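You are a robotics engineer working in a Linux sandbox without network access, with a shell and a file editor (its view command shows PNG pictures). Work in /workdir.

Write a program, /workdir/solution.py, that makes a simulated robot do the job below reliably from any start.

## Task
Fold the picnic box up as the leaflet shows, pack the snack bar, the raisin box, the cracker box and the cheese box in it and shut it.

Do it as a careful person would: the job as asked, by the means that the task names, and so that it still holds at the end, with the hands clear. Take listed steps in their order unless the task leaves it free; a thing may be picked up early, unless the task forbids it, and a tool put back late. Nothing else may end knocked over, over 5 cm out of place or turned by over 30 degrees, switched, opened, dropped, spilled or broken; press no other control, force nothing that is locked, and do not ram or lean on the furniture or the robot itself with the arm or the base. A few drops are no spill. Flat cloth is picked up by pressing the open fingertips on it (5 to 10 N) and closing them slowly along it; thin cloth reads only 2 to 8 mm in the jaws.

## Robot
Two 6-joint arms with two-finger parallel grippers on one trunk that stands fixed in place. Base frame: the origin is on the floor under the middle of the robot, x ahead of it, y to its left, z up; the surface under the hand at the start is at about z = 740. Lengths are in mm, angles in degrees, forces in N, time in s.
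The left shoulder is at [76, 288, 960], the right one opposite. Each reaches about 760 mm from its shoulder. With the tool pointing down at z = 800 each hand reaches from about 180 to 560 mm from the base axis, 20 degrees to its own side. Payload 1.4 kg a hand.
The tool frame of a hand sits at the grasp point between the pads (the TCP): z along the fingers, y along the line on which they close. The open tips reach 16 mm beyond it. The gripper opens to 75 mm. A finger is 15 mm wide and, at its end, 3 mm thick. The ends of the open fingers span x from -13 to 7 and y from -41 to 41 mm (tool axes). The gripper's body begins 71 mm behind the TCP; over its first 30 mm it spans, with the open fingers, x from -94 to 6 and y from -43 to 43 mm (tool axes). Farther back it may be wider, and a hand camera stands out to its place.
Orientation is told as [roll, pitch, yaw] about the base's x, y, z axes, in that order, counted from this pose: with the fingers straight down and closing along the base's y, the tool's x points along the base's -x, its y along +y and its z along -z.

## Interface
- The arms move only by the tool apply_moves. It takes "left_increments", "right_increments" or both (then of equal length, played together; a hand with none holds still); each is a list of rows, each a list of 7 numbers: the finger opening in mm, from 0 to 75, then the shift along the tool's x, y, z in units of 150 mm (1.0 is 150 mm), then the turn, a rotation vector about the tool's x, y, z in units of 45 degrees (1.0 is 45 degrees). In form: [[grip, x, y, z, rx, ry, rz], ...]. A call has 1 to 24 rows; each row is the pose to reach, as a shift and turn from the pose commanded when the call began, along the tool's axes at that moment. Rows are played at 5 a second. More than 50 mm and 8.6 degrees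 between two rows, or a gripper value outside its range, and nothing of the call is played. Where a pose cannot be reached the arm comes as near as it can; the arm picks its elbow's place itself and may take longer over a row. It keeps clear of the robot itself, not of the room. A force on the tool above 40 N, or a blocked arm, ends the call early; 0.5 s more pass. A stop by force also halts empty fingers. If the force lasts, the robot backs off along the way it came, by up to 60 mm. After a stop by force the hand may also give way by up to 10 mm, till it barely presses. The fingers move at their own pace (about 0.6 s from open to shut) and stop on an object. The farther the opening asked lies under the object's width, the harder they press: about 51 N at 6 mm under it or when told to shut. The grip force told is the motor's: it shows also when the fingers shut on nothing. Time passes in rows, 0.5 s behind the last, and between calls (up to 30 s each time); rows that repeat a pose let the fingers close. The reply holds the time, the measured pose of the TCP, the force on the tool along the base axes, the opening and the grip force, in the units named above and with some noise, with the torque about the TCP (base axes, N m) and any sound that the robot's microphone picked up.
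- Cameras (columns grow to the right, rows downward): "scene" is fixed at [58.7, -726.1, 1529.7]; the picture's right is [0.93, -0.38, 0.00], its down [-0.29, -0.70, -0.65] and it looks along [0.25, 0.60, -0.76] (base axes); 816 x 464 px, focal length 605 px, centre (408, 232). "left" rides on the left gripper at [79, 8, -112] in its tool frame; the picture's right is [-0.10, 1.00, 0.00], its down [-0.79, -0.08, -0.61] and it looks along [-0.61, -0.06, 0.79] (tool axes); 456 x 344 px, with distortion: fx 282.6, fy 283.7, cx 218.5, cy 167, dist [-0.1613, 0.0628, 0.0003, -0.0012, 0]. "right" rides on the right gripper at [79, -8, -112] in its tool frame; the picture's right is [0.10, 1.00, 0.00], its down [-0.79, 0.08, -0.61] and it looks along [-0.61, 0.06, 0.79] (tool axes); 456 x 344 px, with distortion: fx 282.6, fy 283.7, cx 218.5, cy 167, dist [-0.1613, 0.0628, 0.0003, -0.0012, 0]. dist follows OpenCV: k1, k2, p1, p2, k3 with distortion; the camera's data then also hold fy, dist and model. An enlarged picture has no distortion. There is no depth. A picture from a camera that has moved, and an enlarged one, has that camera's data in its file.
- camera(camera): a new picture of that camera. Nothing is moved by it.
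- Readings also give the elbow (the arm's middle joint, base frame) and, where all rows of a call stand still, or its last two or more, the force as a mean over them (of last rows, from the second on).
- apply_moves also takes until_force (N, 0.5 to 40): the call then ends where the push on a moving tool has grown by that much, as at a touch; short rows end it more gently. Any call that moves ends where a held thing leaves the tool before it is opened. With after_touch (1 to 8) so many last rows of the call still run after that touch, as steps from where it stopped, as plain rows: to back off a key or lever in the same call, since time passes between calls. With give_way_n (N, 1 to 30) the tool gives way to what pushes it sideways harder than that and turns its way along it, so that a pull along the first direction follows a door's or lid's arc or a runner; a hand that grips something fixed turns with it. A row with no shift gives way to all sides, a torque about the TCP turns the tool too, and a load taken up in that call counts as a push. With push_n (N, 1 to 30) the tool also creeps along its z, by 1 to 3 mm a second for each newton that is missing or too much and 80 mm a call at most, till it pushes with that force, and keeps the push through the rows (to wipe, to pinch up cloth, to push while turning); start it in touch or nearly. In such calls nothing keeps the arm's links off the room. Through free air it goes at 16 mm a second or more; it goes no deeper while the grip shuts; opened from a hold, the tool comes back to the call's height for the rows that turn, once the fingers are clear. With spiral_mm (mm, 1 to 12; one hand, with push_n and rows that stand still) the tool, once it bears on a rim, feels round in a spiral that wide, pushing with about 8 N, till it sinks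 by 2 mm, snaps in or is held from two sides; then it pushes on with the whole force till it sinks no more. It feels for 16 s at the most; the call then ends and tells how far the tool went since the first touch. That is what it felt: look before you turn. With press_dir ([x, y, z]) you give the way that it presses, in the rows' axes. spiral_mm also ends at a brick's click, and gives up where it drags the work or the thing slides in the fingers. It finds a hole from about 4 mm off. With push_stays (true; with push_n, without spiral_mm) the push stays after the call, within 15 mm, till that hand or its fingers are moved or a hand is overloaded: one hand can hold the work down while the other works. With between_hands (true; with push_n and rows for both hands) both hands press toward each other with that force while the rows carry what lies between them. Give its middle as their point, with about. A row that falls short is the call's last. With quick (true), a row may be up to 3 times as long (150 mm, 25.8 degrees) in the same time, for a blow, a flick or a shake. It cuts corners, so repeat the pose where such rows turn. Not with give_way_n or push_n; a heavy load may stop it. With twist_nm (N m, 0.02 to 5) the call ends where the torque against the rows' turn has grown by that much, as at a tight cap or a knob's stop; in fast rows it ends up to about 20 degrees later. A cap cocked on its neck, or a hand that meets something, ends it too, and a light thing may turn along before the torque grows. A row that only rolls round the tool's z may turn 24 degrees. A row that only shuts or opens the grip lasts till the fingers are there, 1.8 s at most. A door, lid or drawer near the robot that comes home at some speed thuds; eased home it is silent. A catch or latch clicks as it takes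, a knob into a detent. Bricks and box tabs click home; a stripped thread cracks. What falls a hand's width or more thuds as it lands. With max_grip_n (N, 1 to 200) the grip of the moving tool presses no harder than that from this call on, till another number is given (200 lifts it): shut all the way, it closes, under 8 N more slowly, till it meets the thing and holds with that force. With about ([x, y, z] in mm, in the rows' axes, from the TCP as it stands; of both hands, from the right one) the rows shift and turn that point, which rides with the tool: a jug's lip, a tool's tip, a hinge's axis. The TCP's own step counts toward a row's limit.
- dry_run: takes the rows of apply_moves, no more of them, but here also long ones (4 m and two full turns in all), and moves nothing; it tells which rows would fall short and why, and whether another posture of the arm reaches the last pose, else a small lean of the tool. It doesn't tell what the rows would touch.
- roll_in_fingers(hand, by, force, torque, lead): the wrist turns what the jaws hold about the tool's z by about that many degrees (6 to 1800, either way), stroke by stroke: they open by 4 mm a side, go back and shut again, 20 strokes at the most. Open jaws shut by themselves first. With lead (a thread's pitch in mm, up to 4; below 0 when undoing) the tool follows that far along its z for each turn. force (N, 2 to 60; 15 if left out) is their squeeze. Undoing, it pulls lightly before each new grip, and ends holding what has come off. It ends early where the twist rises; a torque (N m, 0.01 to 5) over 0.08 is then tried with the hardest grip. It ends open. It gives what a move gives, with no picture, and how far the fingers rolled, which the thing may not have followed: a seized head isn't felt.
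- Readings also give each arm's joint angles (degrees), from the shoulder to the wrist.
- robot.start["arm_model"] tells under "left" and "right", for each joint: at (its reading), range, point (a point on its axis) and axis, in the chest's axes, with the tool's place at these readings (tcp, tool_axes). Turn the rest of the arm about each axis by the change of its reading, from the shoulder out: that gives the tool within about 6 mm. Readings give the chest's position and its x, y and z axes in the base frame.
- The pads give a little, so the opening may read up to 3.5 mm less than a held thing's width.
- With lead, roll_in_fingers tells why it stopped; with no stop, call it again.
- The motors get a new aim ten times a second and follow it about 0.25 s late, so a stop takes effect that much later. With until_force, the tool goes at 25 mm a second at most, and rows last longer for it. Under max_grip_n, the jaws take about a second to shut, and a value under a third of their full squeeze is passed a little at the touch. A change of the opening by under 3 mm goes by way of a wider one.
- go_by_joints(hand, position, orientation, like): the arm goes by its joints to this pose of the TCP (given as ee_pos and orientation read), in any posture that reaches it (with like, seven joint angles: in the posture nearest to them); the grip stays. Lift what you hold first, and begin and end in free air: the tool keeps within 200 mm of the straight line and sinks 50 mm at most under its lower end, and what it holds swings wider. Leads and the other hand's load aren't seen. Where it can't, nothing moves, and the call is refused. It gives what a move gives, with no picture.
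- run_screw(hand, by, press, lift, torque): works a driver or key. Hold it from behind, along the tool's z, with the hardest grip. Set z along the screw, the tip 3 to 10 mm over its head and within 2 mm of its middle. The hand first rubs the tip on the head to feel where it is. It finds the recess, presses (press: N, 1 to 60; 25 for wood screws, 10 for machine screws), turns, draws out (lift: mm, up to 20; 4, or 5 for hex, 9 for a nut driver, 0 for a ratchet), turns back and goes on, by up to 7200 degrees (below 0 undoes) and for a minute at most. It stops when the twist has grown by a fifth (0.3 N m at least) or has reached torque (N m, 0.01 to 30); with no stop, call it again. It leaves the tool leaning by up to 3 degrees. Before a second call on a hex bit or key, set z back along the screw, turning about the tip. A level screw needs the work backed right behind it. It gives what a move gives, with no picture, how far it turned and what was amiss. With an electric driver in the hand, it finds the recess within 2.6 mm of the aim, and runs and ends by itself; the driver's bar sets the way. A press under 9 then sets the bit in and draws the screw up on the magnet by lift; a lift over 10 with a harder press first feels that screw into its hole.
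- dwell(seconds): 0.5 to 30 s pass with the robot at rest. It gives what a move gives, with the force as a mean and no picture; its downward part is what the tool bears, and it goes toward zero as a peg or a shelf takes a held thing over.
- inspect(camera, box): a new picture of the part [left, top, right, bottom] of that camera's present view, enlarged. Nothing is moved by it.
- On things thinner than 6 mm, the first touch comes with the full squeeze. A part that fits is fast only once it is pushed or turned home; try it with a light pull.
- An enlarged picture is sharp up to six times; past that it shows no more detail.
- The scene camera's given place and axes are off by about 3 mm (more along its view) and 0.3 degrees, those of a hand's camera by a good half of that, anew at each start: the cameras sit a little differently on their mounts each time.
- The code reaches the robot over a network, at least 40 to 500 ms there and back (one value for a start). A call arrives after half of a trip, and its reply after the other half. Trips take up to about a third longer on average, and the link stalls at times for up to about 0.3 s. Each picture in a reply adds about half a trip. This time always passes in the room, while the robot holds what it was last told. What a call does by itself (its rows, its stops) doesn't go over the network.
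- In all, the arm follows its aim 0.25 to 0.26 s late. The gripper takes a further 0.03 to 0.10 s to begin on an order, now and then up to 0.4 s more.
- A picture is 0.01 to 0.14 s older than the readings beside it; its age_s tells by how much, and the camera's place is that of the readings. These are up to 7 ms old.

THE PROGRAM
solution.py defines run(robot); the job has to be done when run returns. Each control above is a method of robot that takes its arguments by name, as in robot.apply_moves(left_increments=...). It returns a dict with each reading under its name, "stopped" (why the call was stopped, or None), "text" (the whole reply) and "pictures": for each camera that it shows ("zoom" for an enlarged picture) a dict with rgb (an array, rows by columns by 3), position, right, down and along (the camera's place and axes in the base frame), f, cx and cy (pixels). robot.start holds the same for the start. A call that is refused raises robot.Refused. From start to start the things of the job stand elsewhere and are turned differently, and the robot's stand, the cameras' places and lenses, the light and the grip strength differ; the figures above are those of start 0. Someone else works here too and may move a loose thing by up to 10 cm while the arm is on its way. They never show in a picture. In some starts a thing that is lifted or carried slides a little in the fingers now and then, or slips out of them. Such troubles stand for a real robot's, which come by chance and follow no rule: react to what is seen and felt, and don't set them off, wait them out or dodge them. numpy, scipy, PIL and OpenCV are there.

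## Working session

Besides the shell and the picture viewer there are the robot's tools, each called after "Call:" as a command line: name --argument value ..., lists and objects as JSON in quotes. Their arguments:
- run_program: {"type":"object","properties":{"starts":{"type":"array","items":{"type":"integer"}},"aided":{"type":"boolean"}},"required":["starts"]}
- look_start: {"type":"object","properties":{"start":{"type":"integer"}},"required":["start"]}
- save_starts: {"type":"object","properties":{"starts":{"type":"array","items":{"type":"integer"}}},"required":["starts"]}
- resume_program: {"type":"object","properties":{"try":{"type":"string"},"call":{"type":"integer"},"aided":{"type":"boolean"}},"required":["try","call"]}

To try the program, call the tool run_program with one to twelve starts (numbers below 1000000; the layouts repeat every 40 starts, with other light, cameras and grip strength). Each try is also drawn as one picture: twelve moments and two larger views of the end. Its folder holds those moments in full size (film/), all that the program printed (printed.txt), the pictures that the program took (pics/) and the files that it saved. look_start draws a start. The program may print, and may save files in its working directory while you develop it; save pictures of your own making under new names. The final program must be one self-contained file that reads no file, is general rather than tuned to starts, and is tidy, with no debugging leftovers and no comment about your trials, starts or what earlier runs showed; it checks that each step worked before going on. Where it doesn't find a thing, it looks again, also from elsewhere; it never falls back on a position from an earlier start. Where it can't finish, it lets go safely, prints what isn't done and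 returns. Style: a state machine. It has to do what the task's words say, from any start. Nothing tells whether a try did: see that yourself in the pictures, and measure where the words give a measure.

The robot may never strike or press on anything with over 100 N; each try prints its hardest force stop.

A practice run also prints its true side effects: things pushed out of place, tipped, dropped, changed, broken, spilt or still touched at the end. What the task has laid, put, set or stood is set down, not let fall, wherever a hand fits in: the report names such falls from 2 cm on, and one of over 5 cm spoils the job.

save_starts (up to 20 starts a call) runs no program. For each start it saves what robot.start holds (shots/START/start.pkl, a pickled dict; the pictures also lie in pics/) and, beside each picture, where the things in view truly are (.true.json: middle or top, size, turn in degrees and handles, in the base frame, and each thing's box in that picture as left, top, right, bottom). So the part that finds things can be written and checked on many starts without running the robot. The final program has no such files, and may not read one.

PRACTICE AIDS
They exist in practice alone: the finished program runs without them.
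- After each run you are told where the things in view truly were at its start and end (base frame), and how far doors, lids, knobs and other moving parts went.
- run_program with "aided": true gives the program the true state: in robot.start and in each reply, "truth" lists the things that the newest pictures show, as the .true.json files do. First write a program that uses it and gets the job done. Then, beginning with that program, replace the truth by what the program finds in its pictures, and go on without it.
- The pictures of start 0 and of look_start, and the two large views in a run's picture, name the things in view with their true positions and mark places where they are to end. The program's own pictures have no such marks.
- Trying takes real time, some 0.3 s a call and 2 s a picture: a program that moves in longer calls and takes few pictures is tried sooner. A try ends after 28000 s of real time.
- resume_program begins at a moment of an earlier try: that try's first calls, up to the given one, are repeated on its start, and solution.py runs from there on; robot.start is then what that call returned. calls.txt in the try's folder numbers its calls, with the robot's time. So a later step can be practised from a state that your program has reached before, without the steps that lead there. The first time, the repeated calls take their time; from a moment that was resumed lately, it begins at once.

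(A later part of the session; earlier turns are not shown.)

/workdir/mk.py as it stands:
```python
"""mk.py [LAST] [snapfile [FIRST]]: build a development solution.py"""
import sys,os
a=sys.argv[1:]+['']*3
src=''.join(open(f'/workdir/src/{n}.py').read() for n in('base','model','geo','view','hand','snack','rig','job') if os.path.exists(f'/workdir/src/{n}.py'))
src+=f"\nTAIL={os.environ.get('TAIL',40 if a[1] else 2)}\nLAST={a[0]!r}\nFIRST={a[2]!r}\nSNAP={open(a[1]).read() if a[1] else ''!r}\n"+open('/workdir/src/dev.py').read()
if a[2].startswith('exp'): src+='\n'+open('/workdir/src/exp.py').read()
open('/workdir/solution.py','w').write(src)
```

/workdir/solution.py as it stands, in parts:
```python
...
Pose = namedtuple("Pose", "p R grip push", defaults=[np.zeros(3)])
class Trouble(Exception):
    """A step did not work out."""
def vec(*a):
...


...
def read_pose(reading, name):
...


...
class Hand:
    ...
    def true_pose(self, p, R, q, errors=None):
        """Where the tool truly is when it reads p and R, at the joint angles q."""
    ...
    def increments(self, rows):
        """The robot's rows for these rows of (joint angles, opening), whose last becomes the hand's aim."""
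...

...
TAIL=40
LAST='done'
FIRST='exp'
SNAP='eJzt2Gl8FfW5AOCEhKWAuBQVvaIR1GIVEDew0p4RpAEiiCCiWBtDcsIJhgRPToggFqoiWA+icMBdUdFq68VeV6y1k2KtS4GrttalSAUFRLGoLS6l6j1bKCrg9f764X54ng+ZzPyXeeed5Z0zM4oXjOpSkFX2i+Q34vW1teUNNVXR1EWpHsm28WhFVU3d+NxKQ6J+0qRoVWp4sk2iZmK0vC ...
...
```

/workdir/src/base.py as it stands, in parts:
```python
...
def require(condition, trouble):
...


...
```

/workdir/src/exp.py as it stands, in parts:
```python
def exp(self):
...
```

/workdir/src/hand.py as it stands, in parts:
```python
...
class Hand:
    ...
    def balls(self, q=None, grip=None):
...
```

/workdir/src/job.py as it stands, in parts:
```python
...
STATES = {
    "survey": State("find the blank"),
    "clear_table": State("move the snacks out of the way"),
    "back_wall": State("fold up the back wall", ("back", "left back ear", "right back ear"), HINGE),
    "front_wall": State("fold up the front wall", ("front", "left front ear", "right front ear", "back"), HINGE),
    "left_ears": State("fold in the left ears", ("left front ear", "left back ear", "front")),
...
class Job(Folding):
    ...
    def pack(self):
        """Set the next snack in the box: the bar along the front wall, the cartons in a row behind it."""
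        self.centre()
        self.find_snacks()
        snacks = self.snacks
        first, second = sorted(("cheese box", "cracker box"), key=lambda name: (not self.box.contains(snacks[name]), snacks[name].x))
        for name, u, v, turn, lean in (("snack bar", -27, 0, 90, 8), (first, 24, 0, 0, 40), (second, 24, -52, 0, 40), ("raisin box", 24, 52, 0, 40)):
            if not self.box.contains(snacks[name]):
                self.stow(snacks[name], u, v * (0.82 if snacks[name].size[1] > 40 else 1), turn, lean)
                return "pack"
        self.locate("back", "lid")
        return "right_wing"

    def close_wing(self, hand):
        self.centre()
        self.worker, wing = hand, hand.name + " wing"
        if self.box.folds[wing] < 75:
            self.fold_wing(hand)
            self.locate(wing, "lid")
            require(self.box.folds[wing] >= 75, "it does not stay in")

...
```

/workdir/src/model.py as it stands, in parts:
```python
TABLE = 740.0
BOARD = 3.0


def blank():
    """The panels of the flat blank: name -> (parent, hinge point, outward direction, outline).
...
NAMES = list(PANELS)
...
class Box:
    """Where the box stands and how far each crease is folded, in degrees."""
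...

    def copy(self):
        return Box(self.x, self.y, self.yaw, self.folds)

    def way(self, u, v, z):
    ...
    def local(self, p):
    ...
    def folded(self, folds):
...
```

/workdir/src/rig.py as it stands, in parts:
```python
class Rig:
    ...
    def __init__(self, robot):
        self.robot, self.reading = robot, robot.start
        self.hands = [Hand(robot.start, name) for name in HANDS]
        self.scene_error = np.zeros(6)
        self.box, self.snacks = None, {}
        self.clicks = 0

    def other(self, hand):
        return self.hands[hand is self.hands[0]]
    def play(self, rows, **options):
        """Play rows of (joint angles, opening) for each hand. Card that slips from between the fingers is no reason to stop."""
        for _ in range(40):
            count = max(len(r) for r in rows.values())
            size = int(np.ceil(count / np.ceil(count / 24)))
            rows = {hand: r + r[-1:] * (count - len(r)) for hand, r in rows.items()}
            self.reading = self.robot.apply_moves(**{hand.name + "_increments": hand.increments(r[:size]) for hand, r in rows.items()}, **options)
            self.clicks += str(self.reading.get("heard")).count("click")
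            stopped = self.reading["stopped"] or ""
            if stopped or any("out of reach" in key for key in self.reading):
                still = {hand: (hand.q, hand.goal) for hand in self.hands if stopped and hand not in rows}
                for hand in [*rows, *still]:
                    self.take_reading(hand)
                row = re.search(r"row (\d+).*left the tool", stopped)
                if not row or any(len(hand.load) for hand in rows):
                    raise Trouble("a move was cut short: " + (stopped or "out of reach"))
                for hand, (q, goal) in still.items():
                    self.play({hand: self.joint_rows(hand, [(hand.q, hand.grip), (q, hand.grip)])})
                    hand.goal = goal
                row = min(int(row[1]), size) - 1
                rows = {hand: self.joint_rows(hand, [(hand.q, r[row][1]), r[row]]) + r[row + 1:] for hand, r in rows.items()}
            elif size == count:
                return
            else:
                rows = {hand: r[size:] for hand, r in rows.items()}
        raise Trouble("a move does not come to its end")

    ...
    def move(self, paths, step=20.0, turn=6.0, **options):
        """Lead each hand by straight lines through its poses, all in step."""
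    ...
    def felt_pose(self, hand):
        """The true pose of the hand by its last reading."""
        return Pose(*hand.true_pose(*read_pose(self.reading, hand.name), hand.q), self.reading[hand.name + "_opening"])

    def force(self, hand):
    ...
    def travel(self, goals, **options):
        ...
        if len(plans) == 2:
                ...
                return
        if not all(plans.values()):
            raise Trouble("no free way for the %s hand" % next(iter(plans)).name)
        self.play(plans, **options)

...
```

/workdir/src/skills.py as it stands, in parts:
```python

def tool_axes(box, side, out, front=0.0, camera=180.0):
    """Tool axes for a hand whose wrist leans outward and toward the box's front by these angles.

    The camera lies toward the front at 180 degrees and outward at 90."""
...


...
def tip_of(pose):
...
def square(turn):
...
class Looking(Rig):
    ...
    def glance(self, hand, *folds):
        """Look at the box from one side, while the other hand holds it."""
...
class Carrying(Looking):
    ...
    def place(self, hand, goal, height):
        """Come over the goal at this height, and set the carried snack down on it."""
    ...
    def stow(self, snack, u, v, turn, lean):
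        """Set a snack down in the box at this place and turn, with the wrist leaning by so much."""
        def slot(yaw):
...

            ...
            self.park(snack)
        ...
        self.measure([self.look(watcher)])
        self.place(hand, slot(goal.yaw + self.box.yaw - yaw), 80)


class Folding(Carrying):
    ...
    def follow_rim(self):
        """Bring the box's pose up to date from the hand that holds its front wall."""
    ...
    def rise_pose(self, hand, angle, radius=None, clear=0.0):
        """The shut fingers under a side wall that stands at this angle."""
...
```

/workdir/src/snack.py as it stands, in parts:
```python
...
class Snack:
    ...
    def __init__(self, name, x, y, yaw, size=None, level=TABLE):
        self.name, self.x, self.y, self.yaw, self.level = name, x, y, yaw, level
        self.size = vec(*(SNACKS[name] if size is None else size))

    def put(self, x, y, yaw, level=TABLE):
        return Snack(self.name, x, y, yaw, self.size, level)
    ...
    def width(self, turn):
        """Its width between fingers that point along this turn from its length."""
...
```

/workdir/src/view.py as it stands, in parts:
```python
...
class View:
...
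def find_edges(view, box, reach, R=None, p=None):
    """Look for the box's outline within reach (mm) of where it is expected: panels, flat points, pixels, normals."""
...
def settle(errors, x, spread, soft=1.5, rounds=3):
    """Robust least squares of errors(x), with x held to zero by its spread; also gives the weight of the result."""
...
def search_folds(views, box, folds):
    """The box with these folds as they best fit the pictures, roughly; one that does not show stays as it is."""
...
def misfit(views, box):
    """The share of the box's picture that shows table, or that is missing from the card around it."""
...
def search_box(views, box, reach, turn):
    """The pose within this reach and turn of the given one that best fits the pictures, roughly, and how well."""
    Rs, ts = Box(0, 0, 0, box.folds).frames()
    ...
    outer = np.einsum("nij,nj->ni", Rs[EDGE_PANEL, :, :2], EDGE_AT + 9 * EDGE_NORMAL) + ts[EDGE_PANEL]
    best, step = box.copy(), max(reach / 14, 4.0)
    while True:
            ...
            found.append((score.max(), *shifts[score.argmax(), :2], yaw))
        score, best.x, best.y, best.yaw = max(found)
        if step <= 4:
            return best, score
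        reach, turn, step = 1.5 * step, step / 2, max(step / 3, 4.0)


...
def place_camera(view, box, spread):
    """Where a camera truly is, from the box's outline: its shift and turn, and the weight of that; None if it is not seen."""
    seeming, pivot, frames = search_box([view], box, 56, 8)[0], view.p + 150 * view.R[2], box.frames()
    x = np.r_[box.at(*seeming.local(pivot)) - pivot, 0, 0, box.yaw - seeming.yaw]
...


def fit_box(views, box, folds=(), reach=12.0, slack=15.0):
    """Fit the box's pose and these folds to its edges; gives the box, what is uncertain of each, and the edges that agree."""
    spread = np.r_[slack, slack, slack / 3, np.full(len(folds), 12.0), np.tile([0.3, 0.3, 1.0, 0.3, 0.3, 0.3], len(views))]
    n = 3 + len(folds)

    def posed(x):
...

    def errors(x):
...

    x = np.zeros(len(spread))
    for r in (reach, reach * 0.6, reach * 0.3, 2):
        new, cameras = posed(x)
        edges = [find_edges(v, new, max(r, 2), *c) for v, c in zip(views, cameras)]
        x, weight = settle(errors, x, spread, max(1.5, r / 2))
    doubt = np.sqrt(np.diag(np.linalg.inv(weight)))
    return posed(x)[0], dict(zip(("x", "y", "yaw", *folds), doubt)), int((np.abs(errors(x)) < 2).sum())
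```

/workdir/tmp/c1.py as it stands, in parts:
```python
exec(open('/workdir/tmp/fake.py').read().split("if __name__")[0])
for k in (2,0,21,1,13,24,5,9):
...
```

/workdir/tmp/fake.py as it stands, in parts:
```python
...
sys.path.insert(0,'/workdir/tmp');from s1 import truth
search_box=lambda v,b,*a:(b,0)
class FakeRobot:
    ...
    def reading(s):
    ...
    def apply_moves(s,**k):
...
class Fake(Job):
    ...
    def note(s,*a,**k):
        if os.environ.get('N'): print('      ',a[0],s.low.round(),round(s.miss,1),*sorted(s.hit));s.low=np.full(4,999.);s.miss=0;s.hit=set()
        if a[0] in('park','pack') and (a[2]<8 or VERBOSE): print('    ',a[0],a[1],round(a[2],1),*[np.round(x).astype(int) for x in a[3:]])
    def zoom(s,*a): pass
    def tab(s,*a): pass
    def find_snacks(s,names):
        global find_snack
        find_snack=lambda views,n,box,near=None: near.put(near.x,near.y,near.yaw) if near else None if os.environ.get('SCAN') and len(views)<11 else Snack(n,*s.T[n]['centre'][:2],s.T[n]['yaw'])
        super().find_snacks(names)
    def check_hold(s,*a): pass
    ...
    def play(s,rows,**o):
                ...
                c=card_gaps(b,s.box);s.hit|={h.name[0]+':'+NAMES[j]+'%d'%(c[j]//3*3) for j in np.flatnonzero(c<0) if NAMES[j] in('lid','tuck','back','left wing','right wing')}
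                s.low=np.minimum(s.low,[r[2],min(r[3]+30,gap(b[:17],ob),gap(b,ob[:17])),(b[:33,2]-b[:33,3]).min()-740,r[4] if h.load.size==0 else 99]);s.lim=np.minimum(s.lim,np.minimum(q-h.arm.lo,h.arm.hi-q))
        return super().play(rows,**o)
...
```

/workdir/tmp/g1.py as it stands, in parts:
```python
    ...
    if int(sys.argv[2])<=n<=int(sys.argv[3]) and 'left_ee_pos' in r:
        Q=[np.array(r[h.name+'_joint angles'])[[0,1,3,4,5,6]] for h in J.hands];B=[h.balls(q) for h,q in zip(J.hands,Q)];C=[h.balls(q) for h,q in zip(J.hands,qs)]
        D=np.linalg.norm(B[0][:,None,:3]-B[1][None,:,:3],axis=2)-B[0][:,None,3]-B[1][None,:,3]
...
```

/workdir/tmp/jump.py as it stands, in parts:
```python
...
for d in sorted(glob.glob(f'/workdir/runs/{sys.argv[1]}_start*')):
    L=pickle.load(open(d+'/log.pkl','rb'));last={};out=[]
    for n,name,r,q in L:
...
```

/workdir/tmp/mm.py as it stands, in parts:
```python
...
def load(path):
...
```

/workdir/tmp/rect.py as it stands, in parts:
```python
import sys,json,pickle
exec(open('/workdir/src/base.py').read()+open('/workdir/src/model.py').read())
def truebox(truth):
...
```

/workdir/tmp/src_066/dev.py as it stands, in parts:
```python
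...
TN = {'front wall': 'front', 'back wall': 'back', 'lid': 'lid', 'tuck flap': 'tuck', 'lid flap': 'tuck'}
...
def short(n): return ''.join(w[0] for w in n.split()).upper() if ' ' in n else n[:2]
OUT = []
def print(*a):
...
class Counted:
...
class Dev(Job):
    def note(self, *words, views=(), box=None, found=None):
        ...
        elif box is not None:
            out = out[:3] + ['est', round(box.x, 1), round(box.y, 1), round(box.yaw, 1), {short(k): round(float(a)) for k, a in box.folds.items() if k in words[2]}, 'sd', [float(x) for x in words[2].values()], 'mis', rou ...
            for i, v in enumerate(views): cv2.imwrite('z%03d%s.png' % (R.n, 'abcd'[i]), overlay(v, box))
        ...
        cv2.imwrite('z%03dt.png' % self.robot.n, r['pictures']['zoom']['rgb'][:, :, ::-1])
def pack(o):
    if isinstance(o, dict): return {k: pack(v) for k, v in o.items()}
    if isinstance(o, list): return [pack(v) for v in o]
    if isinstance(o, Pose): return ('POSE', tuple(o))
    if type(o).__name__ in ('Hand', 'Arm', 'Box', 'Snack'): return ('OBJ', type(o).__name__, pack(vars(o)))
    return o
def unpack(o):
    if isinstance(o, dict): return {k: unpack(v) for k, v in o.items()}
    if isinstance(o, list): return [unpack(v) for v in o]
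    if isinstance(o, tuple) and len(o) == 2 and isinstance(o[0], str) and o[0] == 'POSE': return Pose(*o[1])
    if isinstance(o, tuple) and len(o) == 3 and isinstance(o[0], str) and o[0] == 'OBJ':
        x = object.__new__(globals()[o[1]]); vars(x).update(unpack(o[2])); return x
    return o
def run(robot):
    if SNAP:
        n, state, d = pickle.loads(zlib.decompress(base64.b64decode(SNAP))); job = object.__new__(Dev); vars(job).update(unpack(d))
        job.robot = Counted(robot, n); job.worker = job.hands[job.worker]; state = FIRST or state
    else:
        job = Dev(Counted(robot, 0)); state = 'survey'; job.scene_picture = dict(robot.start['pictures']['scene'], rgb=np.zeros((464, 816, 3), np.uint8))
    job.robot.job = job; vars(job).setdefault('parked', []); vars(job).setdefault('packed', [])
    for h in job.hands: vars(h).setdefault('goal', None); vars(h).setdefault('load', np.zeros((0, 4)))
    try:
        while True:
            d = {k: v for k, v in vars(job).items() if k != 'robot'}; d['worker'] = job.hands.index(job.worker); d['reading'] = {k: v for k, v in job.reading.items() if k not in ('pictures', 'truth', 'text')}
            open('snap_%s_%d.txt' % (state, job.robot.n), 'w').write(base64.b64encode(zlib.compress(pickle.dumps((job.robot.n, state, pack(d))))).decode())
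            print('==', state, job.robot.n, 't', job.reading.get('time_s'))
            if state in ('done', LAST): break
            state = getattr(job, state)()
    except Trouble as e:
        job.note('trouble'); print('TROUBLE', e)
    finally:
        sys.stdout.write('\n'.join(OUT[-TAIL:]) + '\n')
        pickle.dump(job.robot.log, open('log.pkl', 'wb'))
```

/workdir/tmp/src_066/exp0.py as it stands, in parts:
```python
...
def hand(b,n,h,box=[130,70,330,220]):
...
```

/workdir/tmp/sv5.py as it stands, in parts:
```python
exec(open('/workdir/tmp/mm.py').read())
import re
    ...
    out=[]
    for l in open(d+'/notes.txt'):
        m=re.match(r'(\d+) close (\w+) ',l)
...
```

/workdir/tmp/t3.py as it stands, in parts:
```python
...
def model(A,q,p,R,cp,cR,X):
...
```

```bash
cd /workdir && python3 - <<'EOF'
import re
def sub(path, a, b, n=1):
    s=open(path).read(); assert s.count(a)>=1, (path,a); open(path,'w').write(s.replace(a,b) if n==0 else s.replace(a,b,n))
sub('src/model.py','''    def copy(self):
        return Box(self.x, self.y, self.yaw, self.folds)
''','''    def toward(self, goal, share):
        """The box moved by this share of the way to a pose (x, y, yaw)."""
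        return Box(*(vec(self.x, self.y, self.yaw) * (1 - share) + vec(*goal) * share), self.folds)

    def is_at(self, goal, near):
        return np.hypot(self.x - goal[0], self.y - goal[1]) < near and abs(self.yaw - goal[2]) < near / 3.5

    def contains(self, snack):
        return (np.abs(self.local(vec(snack.x, snack.y, TABLE))[:2]) < (66, 105)).all()
''')
sub('src/model.py','''BOARD = 3.0
''','''BOARD = 3.0
FLAT = 25.0
WORKPLACE = (415.0, 0.0, 0.0)
''')
sub('src/view.py','best, step = box.copy(), max','best, step = box.folded({}), max')
sub('src/view.py','best fits the pictures, roughly, and how well."""','best fits the pictures, roughly."""')
sub('src/view.py','''        score, best.x, best.y, best.yaw = max(found)
        if step <= 4:
            return best, score''','''        best.x, best.y, best.yaw = max(found)[1:]
        if step <= 4:
            return best''')
sub('src/view.py','search_box([view], box, 56, 8)[0]','search_box([view], box, 56, 8)')
sub('src/view.py','''def fit_box(views, box, folds=(), reach=12.0, slack=15.0):
    """Fit the box's pose and these folds to its edges; gives the box, what is uncertain of each, and the edges that agree."""
    spread = np.r_[slack, slack, slack / 3,''','''def fit_box(views, box, folds=()):
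    """Fit the box's pose and these folds to its edges; gives the box and the number of edge points that agree with it."""
    spread = np.r_[15, 15, 5,''')
sub('src/view.py','''    for r in (reach, reach * 0.6, reach * 0.3, 2):
        new, cameras = posed(x)
        edges = [find_edges(v, new, max(r, 2), *c) for v, c in zip(views, cameras)]
        x, weight = settle(errors, x, spread, max(1.5, r / 2))
    doubt = np.sqrt(np.diag(np.linalg.inv(weight)))
    return posed(x)[0], dict(zip(("x", "y", "yaw", *folds), doubt)), int((np.abs(errors(x)) < 2).sum())''','''    for reach in (12, 7.2, 3.6, 2):
        new, cameras = posed(x)
        edges = [find_edges(v, new, reach, *c) for v, c in zip(views, cameras)]
        x = settle(errors, x, spread, max(1.5, reach / 2))[0]
    return posed(x)[0], int((np.abs(errors(x)) < 2).sum())''')
sub('src/snack.py','''else size))
''','''else size))
        self.parked = self.packed = False
''')
sub('src/skills.py','''        self.place(hand, slot(goal.yaw + self.box.yaw - yaw), 80)
''','''        goal = slot(goal.yaw + self.box.yaw - yaw)
        self.place(hand, goal, 80)
        goal.packed = True
''')
sub('src/skills.py','''

def tool_axes''','''

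Rim = namedtuple("Rim", "hand v rest")


def tool_axes''')
sub('src/job.py','''        snacks = self.snacks
        first, second = sorted(("cheese box", "cracker box"), key=lambda name: (not self.box.contains(snacks[name]), snacks[name].x))
''','''        loose = {name: snack for name, snack in self.snacks.items() if not (snack.packed or self.box.contains(snack))}
        first, second = sorted(("cheese box", "cracker box"), key=lambda name: loose[name].x if name in loose else 0)
''')
sub('src/job.py','''            if not self.box.contains(snacks[name]):
                self.stow(snacks[name], u, v * (0.82 if snacks[name].size[1] > 40 else 1), turn, lean)''','''            if name in loose:
                self.stow(loose[name], u, v * (0.82 if loose[name].size[1] > 40 else 1), turn, lean)''')
sub('src/rig.py','''        self.clicks = 0

''','''        self.worker, self.clicks = self.hands[0], 0

    def note(self, *words, **more): pass

''')
sub('src/rig.py','''            self.reading = self.robot.apply_moves(**{hand.name + "_increments": hand.increments(r[:size]) for hand, r in rows.items()}, **options)
            self.clicks += str(self.reading.get("heard")).count("click")
            stopped = self.reading["stopped"] or ""
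''','''            increments = {hand.name + "_increments": hand.increments(r[:size]) for hand, r in rows.items()}
            try:
                self.reading = self.robot.apply_moves(**increments, **options)
            except self.robot.Refused as refusal:
                self.reading = {**self.reading, "heard": None, "stopped": "refused (%s)" % refusal}
            self.clicks += str(self.reading.get("heard")).count("click")
            stopped = self.reading["stopped"] or ""
''')
sub('src/rig.py','''        return Pose(*hand.true_pose(*read_pose(self.reading, hand.name), hand.q), self.reading[hand.name + "_opening"])
''','''        return Pose(*hand.true_pose(*read_pose(self.reading, hand.name), hand.q), self.opening(hand))

    def felt_tip(self, hand):
        return tip_of(self.felt_pose(hand))

    def opening(self, hand):
        return self.reading[hand.name + "_opening"]

    def holds(self, hand):
        """Whether something keeps the fingers from closing as far as they are told to."""
        return self.opening(hand) > hand.grip + 0.7
''')
sub('src/rig.py','''            if stopped or any("out of reach" in key for key in self.reading):
                still = {hand: (hand.q, hand.goal) for hand in self.hands if stopped and hand not in rows}''','''            if stopped or any("out of reach" in key for key in self.reading):
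                still = {hand: (hand.q, hand.goal) for hand in self.hands if stopped and hand not in rows}''')
sub('src/rig.py','''        if not all(plans.values()):
            raise Trouble("no free way for the %s hand" % next(iter(plans)).name)
''','''        require(all(plans.values()), "there is no free way for the %s hand" % next(iter(plans)).name)
''')
sub('src/rig.py','''                if not row or any(len(hand.load) for hand in rows):
                    raise Trouble("a move was cut short: " + (stopped or "out of reach"))
''','''                require(row and not any(len(hand.load) for hand in rows), "a move was cut short, " + (stopped or "out of reach"))
''')

# dev harness
s=open('src/dev.py').read()
s=s.replace("""out = out[:3] + ['est', round(box.x, 1), round(box.y, 1), round(box.yaw, 1), {short(k): round(float(a)) for k, a in box.folds.items() if k in words[2]}, 'sd', [float(x) for x in words[2].values()], 'mis',""","""out = out[:3] + ['est', round(box.x, 1), round(box.y, 1), round(box.yaw, 1), {short(k): round(float(a)) for k, a in box.folds.items() if k in words[2]}, 'mis',""")
s=s[:s.index('def pack(o)')]+'''def pack(o):
    if isinstance(o, dict): return {k: pack(v) for k, v in o.items()}
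    if isinstance(o, list): return [pack(v) for v in o]
    if isinstance(o, Pose): return ('POSE', tuple(o))
    if type(o).__name__ in ('Hand', 'Arm', 'Box', 'Snack'): return ('OBJ', type(o).__name__, pack(vars(o)))
    return o
def unpack(o):
    if isinstance(o, dict): return {k: unpack(v) for k, v in o.items()}
    if isinstance(o, list): return [unpack(v) for v in o]
    if isinstance(o, tuple) and len(o) == 2 and isinstance(o[0], str) and o[0] == 'POSE': return Pose(*o[1])
    if isinstance(o, tuple) and len(o) == 3 and isinstance(o[0], str) and o[0] == 'OBJ':
        x = object.__new__(globals()[o[1]]); vars(x).update(unpack(o[2])); return x
    return o
def snap(job, state):
    d = {k: v for k, v in vars(job).items() if k not in ('robot', 'carried')}; d['worker'] = job.hands.index(job.worker); d['reading'] = {k: v for k, v in job.reading.items() if k not in ('pictures', 'truth', 'text')}
    d['rim'] = job.rim and (job.hands.index(job.rim.hand), *job.rim[1:])
    open('snap_%s_%d.txt' % (state, job.robot.n), 'w').write(base64.b64encode(zlib.compress(pickle.dumps((job.robot.n, state, pack(d))))).decode())
    print('==', state, job.robot.n, 't', job.reading.get('time_s'))
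def watched(state):
    def f(self, *a):
        snap(self, state)
        return 'done' if state == LAST else getattr(Job, state)(self, *a)
    return f
for s_ in [*STATES, 'recover']: setattr(Dev, s_, watched(s_))
def run(robot):
    if SNAP:
        n, state, d = pickle.loads(zlib.decompress(base64.b64decode(SNAP))); job = object.__new__(Dev); vars(job).update(unpack(d))
        job.robot = Counted(robot, n); job.worker = job.hands[job.worker]; state = FIRST or state
        job.rim = d.get('rim') and Rim(job.hands[d['rim'][0]], *d['rim'][1:]); job.box = job.box.folded({})
        for x in job.snacks.values(): vars(x).setdefault('parked', True); vars(x).setdefault('packed', False)
    else:
        job = Dev(Counted(robot, 0)); state = 'survey'; job.scene_picture = dict(robot.start['pictures']['scene'], rgb=np.zeros((464, 816, 3), np.uint8))
    job.robot.job = job
    try:
        if state == 'exp': state = job.exp()
        job.run(state)
    finally:
        job.note('end')
        sys.stdout.write('\\n'.join([x for x in OUT[:-TAIL] if x.startswith('Trying')] + OUT[-TAIL:]) + '\\n')
        pickle.dump(job.robot.log, open('log.pkl', 'wb'))
'''
open('src/dev.py','w').write(s)

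open('mk.py','w').write('''"""mk.py [LAST] [snapfile [FIRST]]: build a development solution.py;  mk.py final: the clean one"""
import sys,os,re
a=sys.argv[1:]+['']*3
src=''.join(open(f'/workdir/src/{n}.py').read() for n in('base','model','geo','view','hand','snack','rig','skills','job'))
if a[0]=='final':
    src=src.replace("    def note(self, *words, **more): pass\\n\\n","")
    src=re.sub(r'(?m)^ *self\\.(note|tab)\\(.*\\n','',src)
else:
    src+=f"\\nTAIL={os.environ.get('TAIL',40 if a[1] else 1)}\\nLAST={a[0]!r}\\nFIRST={a[2]!r}\\nSNAP={open(a[1]).read() if a[1] else ''!r}\\n"+open('/workdir/src/dev.py').read()
    if a[2].startswith('exp'): src+='\\n'+open('/workdir/src/exp.py').read()
compile(src,'solution','exec')
open('/workdir/solution.py','w').write(src)
''')
import glob
for f in glob.glob('tmp/*.py'):
    s=open(f).read()
    if "'rig','job')" in s: open(f,'w').write(s.replace("'rig','job')","'rig','skills','job')"))
sub('tmp/fake.py','search_box=lambda v,b,*a:(b,0)','search_box=lambda v,b,*a:b\nsearch_folds=lambda v,b,*a:b\nagreement=lambda *a:0')
sub('tmp/fake.py','''    def find_snacks(s,names):''','''    def holds(s,h): return True
    def opening(s,h): return s.carried[0].width(square(s.carried[1][0])) if s.carried and h is s.worker else h.grip
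    def find_snacks(s):''')
sub('tmp/fake.py','super().find_snacks(names)','super().find_snacks()')
sub('tmp/fake.py','r[4] if h.load.size==0 else 99','r[4] if h.load.size==0 else 99')
sub('tmp/fake.py',"*[np.round(x).astype(int) for x in a[3:]])","*[np.round(x).astype(int) for x in a[3:] if x is not None])")
EOF
python3 mk.py final && python3 -m pyflakes solution.py 2>/dev/null; time python3 tmp/fake.py "[36]" clear_table
```

```text
36 418 38 -3
  clear_table    t  19 cpu  2 stand/arm/table/leaf [110 203  89   1] lim [126  70  44   0  76  12] miss 0.0 
  clear_table    t  14 cpu  1 stand/arm/table/leaf [101 555  95   2] lim [126  71  47   9  77  20] miss 0.0 
  clear_table    t  13 cpu  1 stand/arm/table/leaf [104 549  94   1] lim [119  72  53  43  71  70] miss 0.0 
  clear_table    t  15 cpu  1 stand/arm/table/leaf [118 542  43   5] lim [105  44  37  23  53  49] miss 0.0 
  clear_table    t   4 cpu  1 stand/arm/table/leaf [112 226 109  29] lim [124  97  42  33  72  56] miss 0 
  back_wall      t  83 cpu  5 stand/arm/table/leaf [74 56 16 83] lim [119  55  26  25  24  20] miss 0.0  l:back-3 l:lid-6 r:right wing-12 r:right wing-3 r:right wing-6 r:right wing-9
  front_wall     t  60 cpu  3 stand/arm/table/leaf [61 90  7 81] lim [125  51  25  11  28  20] miss 0.0 
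  left_ears      t  40 cpu  2 stand/arm/table/leaf [ 66 101  40  51] lim [121  75  37  31  35  26] miss 0.0  l:left wing-12 l:left wing-3
  right_ears     t  44 cpu  2 stand/arm/table/leaf [ 74 101  40  55] lim [121  76  37  31  35  26] miss 0.0  r:right wing-12 r:right wing-6
  right_side     t  64 cpu  3 stand/arm/table/leaf [83 70 30 38] lim [131  43  21   0  20  34] miss 5.4 
  left_side      t  74 cpu  5 stand/arm/table/leaf [86 70 30 33] lim [125  63  40  28  36  52] miss 0.0 
  pack           t  37 cpu  3 stand/arm/table/leaf [113 115  89   3] lim [119  64  41  24  56  36] miss 0.0 
  pack           t  20 cpu  1 stand/arm/table/leaf [ 48 128  51  -4] lim [115  76  27  20  57  41] miss 0.0 
  pack           t  18 cpu  1 stand/arm/table/leaf [127 152  47  -2] lim [124  81  52  29  56  36] miss 0.0 
  pack           t  21 cpu  1 stand/arm/table/leaf [129 185  53  -3] lim [124  82  52  29  56  36] miss 0.0 
  pack           t   3 cpu  1 stand/arm/table/leaf [143 142 173  73] lim [133  96  67  30  61  43] miss 0 
  right_wing     t  25 cpu  1 stand/arm/table/leaf [182 170 107  97] lim [136  55  37   0  20  18] miss 0.0  l:tuck-6 r:right wing-6
  left_wing      t  25 cpu  1 stand/arm/table/leaf [182 170 107  92] lim [136  55  37   0  20  18] miss 0.0  l:left wing-6 r:tuck-6
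  tuck_flap      t  23 cpu  2 stand/arm/table/leaf [ 90 243 139 114] lim [125  74  24   3  31  29] miss 0.6  r:right wing-6 r:tuck-3 r:tuck-6
  lower_lid      t  19 cpu  2 stand/arm/table/leaf [147 248 187  94] lim [119  56  10   0  54  55] miss 0.0  r:tuck-3 r:tuck-6
  shut_lid       t  38 cpu  2 stand/arm/table/leaf [58 29 65 10] lim [99 43 29  9 40 36] miss 0.0 BAD l:back-3 l:back-6 l:lid-3 l:lid-6 r:lid-12 r:lid-3 r:lid-6 r:tuck-12 r:tuck-3 r:tuck-6 r:tuck-9
real	0m42.088s
user	0m42.032s
sys	0m0.044s
```

```bash
cd /workdir && N=1 python3 tmp/fake.py "[36]" clear_table | awk '/right_ears/,/right_side/; /lower_lid/,/shut_lid/'
```

```text
  right_ears     t  44 cpu  2 stand/arm/table/leaf [150 106  56 135] lim [121  76  37  31  35  26] miss 0.0 
       under [131. 162.  30.  38.] 0.0
       follow [999. 999. 999. 999.] 0
       upright [119. 159.  54.  93.] 0.0
       follow [125. 172. 108. 140.] 0.0
       nudged [124. 148.  93. 152.] 3.9
       follow [116. 144.  93. 133.] 5.4
       upright [116. 156.  91. 195.] 0.0
       held [ 89. 137.  82. 249.] 0.0
       squeezed [ 87.  70.  90. 275.] 0.0
       follow [ 83.  71.  85. 320.] 0.0
  right_side     t  64 cpu  3 stand/arm/table/leaf [113  95  93 194] lim [131  43  21   0  20  34] miss 0.0 
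  lower_lid      t  19 cpu  2 stand/arm/table/leaf [165 248 190  95] lim [119  56  10   0  54  55] miss 0.0 
       felt [58. 87. 66. 21.] 0.0
       tuck [67. 29. 66. 19.] 0.0 l:back-6 l:lid-6
       tuck [197.  34.  66.  20.] 0.0 l:back-6 l:lid-6 r:lid-3 r:tuck-3 r:tuck-6
       tuck [175.  66.  66.  16.] 0.0 l:back-6 l:lid-6 r:tuck-6
       tuck [165.  80.  66.  11.] 0.0 l:back-3 l:back-6 l:lid-3 l:lid-6 r:tuck-6 r:tuck-9
       tuck [160.  83.  66.  11.] 0.0 l:back-6 l:lid-6 r:tuck-9
       tuck [160.  82.  65.  10.] 0.0 l:back-6 l:lid-3 l:lid-6 r:lid-3 r:tuck-9
       tuck [142.  87.  65.  10.] 0.0 l:back-6 l:lid-6 r:tuck-12 r:tuck-9
       tuck [119.  98.  66.  11.] 0.0 l:back-6 l:lid-6 r:tuck-12
       free [126.  53.  66.  18.] 0.0 l:back-3 l:lid-3 r:lid-12 r:lid-3 r:tuck-12 r:tuck-9
       shut [151.  56. 126.  22.] 0.0 r:lid-12 r:tuck-12
  shut_lid       t  38 cpu  2 stand/arm/table/leaf [154  56  67  20] lim [99 43 29  9 40 36] miss 0.0  r:lid-12 r:lid-6 r:tuck-12 r:tuck-3 r:tuck-9
```

```bash
cd /workdir && cat > tmp/sf.py <<'EOF'
"""re-measure all m files of a run with the present code, compare with truth"""
exec(open('/workdir/tmp/mm.py').read())
for d in sorted(glob.glob('/workdir/runs/%s_start*'%sys.argv[1]))[:int(sys.argv[2]) if len(sys.argv)>2 else 99]:
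    L=open(d+'/notes.txt').read().split('\n')
    for f in sorted(glob.glob(d+'/m*.pkl')):
        n=int(f[-7:-4]);line=[l for l in L if l.startswith('%d measure'%n)][0]
        keys=list(eval(line[line.index('{'):line.index('}')+1]))
        if not keys: continue
        views,b0,b1,T=load(f);folds=[k for k in NAMES if short(k) in keys]
        if any('ear' in k for k in folds) and 'back' in folds and 'front' not in folds:
            for k in ('left back ear','right back ear'):
                if k not in folds: folds.append(k);b0.folds[k]=-15
        folds.sort(key=lambda k:'ear' in k)
        b,c=fit_box(views,search_folds(views,b0,folds),folds)
        tr={TN.get(k[11:],k):t['now'] for k,t in T.items() if 'now' in t}
        print(d[-8:],n,c,round(misfit(views,b),3),*['%s %d/%s'%(short(k),round(b.folds[k]),round(tr[k]) if k in tr else '?') for k in folds])
EOF
python3 tmp/sf.py 066 5
```

```text
_start13 93 99 0.002 LBE 23/22
_start13 114 287 0.006 ba 85/? LBE -10/-9 RBE -20/?
_start13 124 50 0.008 RFE 21/20
_start13 140 265 0.015 fr 71/? ba 83/? RFE -3/-3
_start13 224 342 0.019 ba 84/? li 4/?
_start17 87 99 0.002 RBE 23/22
_start17 108 296 0.005 ba 86/? RBE -8/-7 LBE -20/?
_start17 118 48 0.007 LFE 32/32
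_start17 134 266 0.011 fr 71/? ba 84/? LFE -4/-4
_start19 92 103 0.002 RBE 22/22
_start19 113 294 0.01 ba 85/? RBE -9/-9 LBE -21/?
_start19 123 48 0.008 LFE 33/33
_start19 139 266 0.018 fr 71/? ba 84/? LFE -4/-4
_start19 224 351 0.009 ba 84/? li 3/?
_start19 314 301 0.0 li 87/?
6_start2 86 100 0.002 LBE 24/23
6_start2 107 281 0.005 ba 84/? LBE -10/-9 RBE -21/?
6_start2 117 50 0.005 RFE 32/32
6_start2 133 262 0.014 fr 71/? ba 83/? RFE -4/-4
6_start2 213 388 0.007 ba 85/? li 3/?
6_start2 304 342 0.0 li 86/?
```

```bash
cd /workdir && cat > src/exp.py <<'EOF'
def exp(self):
    hand = self.worker
    self.rim = Rim(self.other(hand), self.rim_at, self.front_rest)
    self.move({hand: [self.rise_pose(hand, a) for a in (75, 60, 45)] + [self.rise_pose(hand, 42, 145, 15)]})
    self.box.folds[hand.name + " outer"] = 43
    self.follow_rim()
    self.glance(hand, hand.name + " outer")
    return "right_side"
Dev.exp = exp
EOF
ls runs/066_start17/snap_roll*; TAIL=3 python3 mk.py done runs/066_start17/snap_roll_side_176.txt exp
```

```text
runs/066_start17/snap_roll_side_176.txt
```

Call:
resume_program --try "066_start17" --call 176 --aided true

```text
start 17: the program ran to its end; ended at 756 s after 171 calls; force stops 0; side effects: none; picture: runs/068_start17/film.png
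truly, at the start (base frame, mm): picnic box middle [337.0, -74.0, 741.0], turned -115.0 degrees; snack bar middle [432.0, 254.0, 750.0], turned 62.0 degrees; picnic box inside top [341.0, -75.0, 743.0], turned -115.0 degrees; raisin box middle [571.0, 125.0, 768.0], turned 44.0 degrees; cracker box middle [531.0, -368.0, 768.0], turned 110.0 degrees; cheese box middle [363.0, -401.0, 765.0], turned 133.0 degrees; picnic box right outer wall middle [278.0, -201.0, 741.0], turned to 0.0 degrees (shut 90.0, open 0.0); picnic box right wall top middle [264.0, -232.0, 741.0], turned to 0.0 degrees (shut 90.0, open 0.0); picnic box right front ear middle [193.0, -155.0, 741.0], turned to -0.0 degrees (shut 90.0, open 0.0); picnic box right inner wall middle [249.0, -263.0, 741.0], turned to 0.0 degrees (shut 90.0, open 0.0); picnic box right back ear middle [368.0, -237.0, 741.0], turned to 0.0 degrees (shut 90.0, open 0.0); picnic box front wall middle [248.0, -33.0, 741.0], turned to 0.0 degrees (shut 90.0, open 0.0); picnic box back wall middle [426.0, -115.0, 741.0], turned to -0.0 degrees (shut 90.0, open 0.0); picnic box right lid wing middle [464.0, -265.0, 741.0], turned to 0.0 degrees (shut 90.0, open 0.0); picnic box lid middle [514.0, -155.0, 741.0], turned to -0.0 degrees (shut 90.0, open 0.0); picnic box left outer wall middle [396.0, 54.0, 741.0], turned to 0.0 degrees (shut 90.0, open 0.0)
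truly, at the end (base frame, mm): picnic box right wall top middle [392.0, -112.0, 804.0], turned to 91.7 degrees (shut 90.0, open 0.0); picnic box left wall top middle [401.0, 98.0, 804.0], turned to 92.5 degrees (shut 90.0, open 0.0); picnic box left front ear middle [363.0, 100.0, 774.0], turned to 89.6 degrees (shut 90.0, open 0.0); picnic box right front ear middle [353.0, -110.0, 774.0], turned to 89.6 degrees (shut 90.0, open 0.0); picnic box right outer wall middle [392.0, -115.0, 773.0], turned to 89.6 degrees (shut 90.0, open 0.0); picnic box left outer wall middle [402.0, 102.0, 773.0], turned to 89.6 degrees (shut 90.0, open 0.0); picnic box right lid wing middle [392.0, -103.0, 779.0], turned to 91.0 degrees (shut 90.0, open 0.0); picnic box left lid wing middle [401.0, 90.0, 779.0], turned to 89.9 degrees (shut 90.0, open 0.0); picnic box right inner wall middle [392.0, -108.0, 773.0], turned to 87.7 degrees (shut 90.0, open 0.0); picnic box left inner wall middle [401.0, 95.0, 773.0], turned to 86.9 degrees (shut 90.0, open 0.0); picnic box lid middle [397.0, -7.0, 802.0], turned to 90.8 degrees (shut 90.0, open 0.0); picnic box front wall middle [328.0, -4.0, 773.0], turned to 85.8 degrees (shut 90.0, open 0.0); picnic box tuck flap middle [333.0, -4.0, 772.0], turned to 88.7 degrees (shut 90.0, open 0.0); picnic box back wall middle [463.0, -10.0, 773.0], turned to 91.2 degrees (shut 90.0, open 0.0)
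truly, parts that move: picnic box right outer wall turns from 90 (shut) to 0 (open) degrees: 0 at the start, 0 to 90.4 on the way, 89.6 at the end; picnic box right wall top turns from 90 (shut) to 0 (open) degrees: 0 at the start, 0 to 98.2 on the way, 91.7 at the end; picnic box right front ear turns from 90 (shut) to 0 (open) degrees: -0 at the start, -0 to 90.8 on the way, 89.6 at the end; picnic box right inner wall turns from 90 (shut) to 0 (open) degrees: 0 at the start, 0 to 110 on the way, 87.7 at the end; picnic box right back ear turns from 90 (shut) to 0 (open) degrees: 0 at the start, 0 to 90 on the way, 89.6 at the end; picnic box front wall turns from 90 (shut) to 0 (open) degrees: 0 at the start, 0 to 88.2 on the way, 85.8 at the end; picnic box back wall turns from 90 (shut) to 0 (open) degrees: -0 at the start, -0 to 92 on the way, 91.2 at the end; picnic box right lid wing turns from 90 (shut) to 0 (open) degrees: 0 at the start, 0 to 158.2 on the way, 91 at the end
347 measure 299 est 394.9 -4.3 -2.2 {'li': 100, 'tu': 90} mis 0.0 | 397 -7 -3 RT92 LT92 LFE90 RFE90 RO90 LO90 RW91 LW90 RI88 LI87 RBE90 LBE90 li91
The box is folded, packed and shut.
347 end tip [-36, -178, 138] d [-1, 1, 0] a 0 F [3, 0, 0] H 0 | 397 -7 -3 RT92 LT92 LFE90 RFE90 RO90 LO90 RW91 LW90 RI88 LI87 RBE90 LBE90 li91
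```

```bash
cd /workdir && cut -c1-190 runs/068_start17/notes.txt | grep -E "==|measure|nudged|held|tab|Trying|upright|close|!" | sed -E 's/ (RT|LT|LFE|RFE|RBE|LBE)9[0-9]//g' | head -70
```

```text
179 measure 95 est 408.9 -8.1 -4.0 {'RO': 42} mis 0.015 | 406 -6 -3 LFE88 fr87 LBE81 RFE87 RO40 ba79 RBE80
== right_side 179 t 381.4
181 nudged tip [68, -138, 152] d [4, 1, 3] a 1 F [5, -1, 0] H 15 | 406 -6 -3 tilt 1 RW9 LFE88 fr88 LBE81 RBE88 ba92 RO38
185 upright tip [-21, -111, 111] d [1, 2, 1] a 0 F [3, 0, 0] H 13 | 406 -6 -3 RI3 LFE88 RT4 fr87 RFE89 RO85 RBE89 LBE81 ba88
187 held tip [-24, -98, 48] d [-2, 0, -1] a 1 F [0, 0, 9] H 14 | 406 -6 -3 RT78 RO84 RI45 LFE88 fr87 RBE89 LBE81 ba88
188 tab 88.9 98.2 57.0 [74.7  6.3] open 32.2 0.6 [-3, -1, 2]
189 tab 90.0 70.1 110.0 [101.8   3.1] open 8.4 54.6 [2, 3, 0]
   ! 190 click, click
190 tab 90.2 80.0 100.3 [101.7   2. ] open 9.3 6.8 [0, 0, 9]
193 tab 90.4 93.9 86.5 [101.8   0.3] open 4.6 0.0 [0, 0, 26]
200 measure 343 est 404.8 -7.2 -3.9 {'ba': 87, 'RO': 86} mis 0.008 | 406 -9 -4 LFE88 LBE81 RO90
== left_side 200 t 428.2
205 measure 88 est 404.5 -8.3 -4.0 {} mis 0.013 | 405 -9 -4 fr87 RI87 RO90 ba87
210 upright tip [-23, 112, 111] d [-1, 0, 1] a 0 F [5, 1, -2] H 12 | 404 -10 -4 LI6 LT7 fr88 RI87 RO90 LFE89 LO84
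213 measure 125 est 402.3 -8.6 -3.8 {'LO': 40} mis 0.013 | 404 -10 -4 fr88 RI87 RO90 LFE88
216 upright tip [-24, 111, 111] d [-2, -2, 1] a 0 F [-5, 0, 0] H 11 | 404 -10 -4 LI3 LT4 fr88 RI87 RO90 LFE89 LO88
218 held tip [-25, 104, 42] d [-3, 6, -6] a 1 F [0, -1, 3] H 14 | 404 -10 -4 LFE89 LO88 LI44 LBE89 fr88 RI87 RO90
219 tab 89.0 98.1 57.7 [75.3  6. ] open 31.6 0.6 [1, -1, 1]
220 tab 90.0 69.3 110.7 [101.7   3.2] open 8.4 53.9 [0, 0, 0]
   ! 221 click, click
221 tab 90.4 79.6 100.8 [101.9   2. ] open 9.3 9.6 [0, 0, 10]
224 tab 90.1 94.4 86.1 [101.9   0.3] open 4.1 0.3 [0, 0, 25]
231 measure 342 est 403.3 -7.2 -3.8 {'ba': 86, 'LO': 87} mis 0.009 | 405 -9 -4 LO90 LI86 RO90
== pack 231 t 493.4
234 close snac 502 463 (-4 3 0) | 405 -9 -4 RO90 RI87 fr87 ba87
238 measure 163 est 401.9 -8.7 -3.0 {} mis 0.002 | 405 -9 -4 RO90 RI87 fr87 ba87
== pack 242 t 520.5
245 close crac 388 -460 (1 2 2) | 399 -8 -3 LO90 LI86 fr87 ba87
249 measure 133 est 395.7 -6.9 -3.4 {} mis 0.001 | 399 -8 -3 LO90 LI86 fr87 ba87 RO90
== pack 253 t 545.0
256 close chee 502 -459 (0 2 0) | 399 -8 -3 LO90 LI86 fr87 ba87
260 measure 135 est 396.7 -4.9 -3.2 {} mis 0.009 | 399 -8 -3 LO90 LI86 fr87 ba87
== pack 264 t 567.8
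267 close rais 319 459 (-3 0 0) | 399 -8 -3 RO90 RI87 fr87 ba87
271 measure 157 est 395.8 -7.8 -2.2 {} mis 0.014 | 399 -8 -3 RO90 RI87 fr87 ba87
== pack 275 t 592.3
278 measure 283 est 398.1 -5.4 -2.9 {'ba': 85, 'li': 3} mis 0.028 | 399 -8 -3 LO90 RO90 LI86 RI87
== right_wing 278 t 596.1
281 tuck held 2.0 tip [126, -178, 163] d [0, 1, 0] a 0 F [-2, 0, 0] H 0 | 399 -8 -3 RO90 RI87
292 measure 258 est 397.7 -5.4 -3.0 {'li': 1, 'RW': 100} mis 0.031 | 398 -7 -3 RW91 RO90 LO90 RI87 LI86
== left_wing 292 t 626.4
295 tuck held 2.0 tip [132, 179, 161] d [2, 0, 0] a 0 F [-2, -2, 0] H 0 | 398 -7 -3 RW91 LO90 LI86
306 measure 248 est 397.3 -5.6 -2.8 {'li': 0, 'LW': 81} mis 0.021 | 398 -8 -3 RW91 LW90 RO90 LO90 RI87 LI86
== tuck_flap 306 t 655.7
309 tuck held 2.0 tip [85, -61, 227] d [-1, 1, 0] a 0 F [-1, 0, 0] H 0 | 398 -8 -3 RW91 LW90 ba87 RI87 RO90
319 measure 358 est 396.1 -4.9 -2.9 {'li': 1, 'tu': 52} mis 0.026 | 398 -7 -3 RW91 RO90 LO90 RI87 LI86 LW90
== lower_lid 319 t 683.5
328 measure 283 est 396.3 -4.9 -3.1 {'li': 42, 'tu': 54} mis 0.003 | 399 -7 -3 RW91 LW90 RO90 LO90 RI88 LI87
== shut_lid 328 t 707.5
347 measure 299 est 394.9 -4.3 -2.2 {'li': 100, 'tu': 90} mis 0.0 | 397 -7 -3 RO90 LO90 RW91 LW90 RI88 LI87 li91
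```

```bash
cd /workdir && sed -i 's/self.box.folds\[wing\] < 75/self.box.folds[wing] < 60/; s/self.box.folds\[wing\] >= 75/self.box.folds[wing] >= 60/' src/job.py && cat > tmp/g2.py <<'EOF'
"""closest pair of balls between the arms per call: g2.py RUN_startK snap c0 c1"""
exec(open('/workdir/tmp/mm.py').read())
src=open('/workdir/src/dev.py').read();exec(src[src.index('def pack(o)'):src.index('def snap(')])
d='/workdir/runs/'+sys.argv[1];n,state,D=pickle.loads(zlib.decompress(base64.b64decode(open(sorted(glob.glob(d+'/snap_shut*'))[0]).read())));D=unpack(D);H=D['hands']
for n,name,r,qs in pickle.load(open(d+'/log.pkl','rb')):
    if int(sys.argv[2])<=n<=int(sys.argv[3]):
        B=[h.balls(np.array(r[h.name+'_joint angles'])[[0,1,3,4,5,6]],r[h.name+'_opening']) if h.name+'_joint angles' in r else None for h in H]
        if B[0] is None or B[1] is None: continue
        a,b=B;G=np.linalg.norm(a[:,None,:3]-b[None,:,:3],axis=2)-a[:,None,3]-b[None,:,3];i,j=np.unravel_index(G.argmin(),G.shape)
        print(n,name[:5],round(G.min()),i,j,a[i].round(),b[j].round())
EOF
python3 tmp/g2.py 068_start17 329 344
```

```text
329 apply 174 21 44 [495.  -7. 922.  11.] [ 369. -146.  982.   11.]
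330 apply 124 4 12 [ 305.  188. 1065.   50.] [207.  26. 974.  35.]
331 apply 132 4 12 [ 285.  191. 1099.   50.] [224.  23. 975.  35.]
332 apply 33 10 44 [ 464.  104. 1046.   35.] [ 420.   38. 1050.   11.]
333 apply 34 10 44 [ 464.  104. 1046.   35.] [ 419.   39. 1029.   11.]
334 apply 70 9 12 [ 426.  122. 1071.   35.] [3.600e+02 1.000e+00 1.098e+03 3.500e+01]
335 apply 76 24 35 [462.  14. 902.  11.] [372.   4. 893.   4.]
336 apply 71 27 35 [458.  32. 884.  11.] [377.   4. 885.   4.]
337 apply 68 27 35 [458.  32. 884.  11.] [380.   4. 876.   4.]
338 apply 66 27 35 [458.  32. 883.  11.] [382.   4. 872.   4.]
339 apply 71 27 35 [458.  32. 883.  11.] [378.   5. 864.   4.]
340 apply 83 30 33 [457.  50. 867.  11.] [377.  -0. 844.   3.]
341 apply 44 24 43 [465.  14. 904.  11.] [399.  21. 914.  12.]
342 apply 52 27 43 [462.  34. 885.  11.] [390.  18. 899.  12.]
343 dwell 52 27 43 [462.  34. 885.  11.] [390.  19. 899.  12.]
344 apply 57 9 44 [ 451.  122. 1059.   35.] [ 394.   41. 1030.   11.]
```

```bash
cd /workdir && python3 mk.py done && rm -rf tmp/src_069 && cp -r src tmp/src_069
```

```text
(no output)
```

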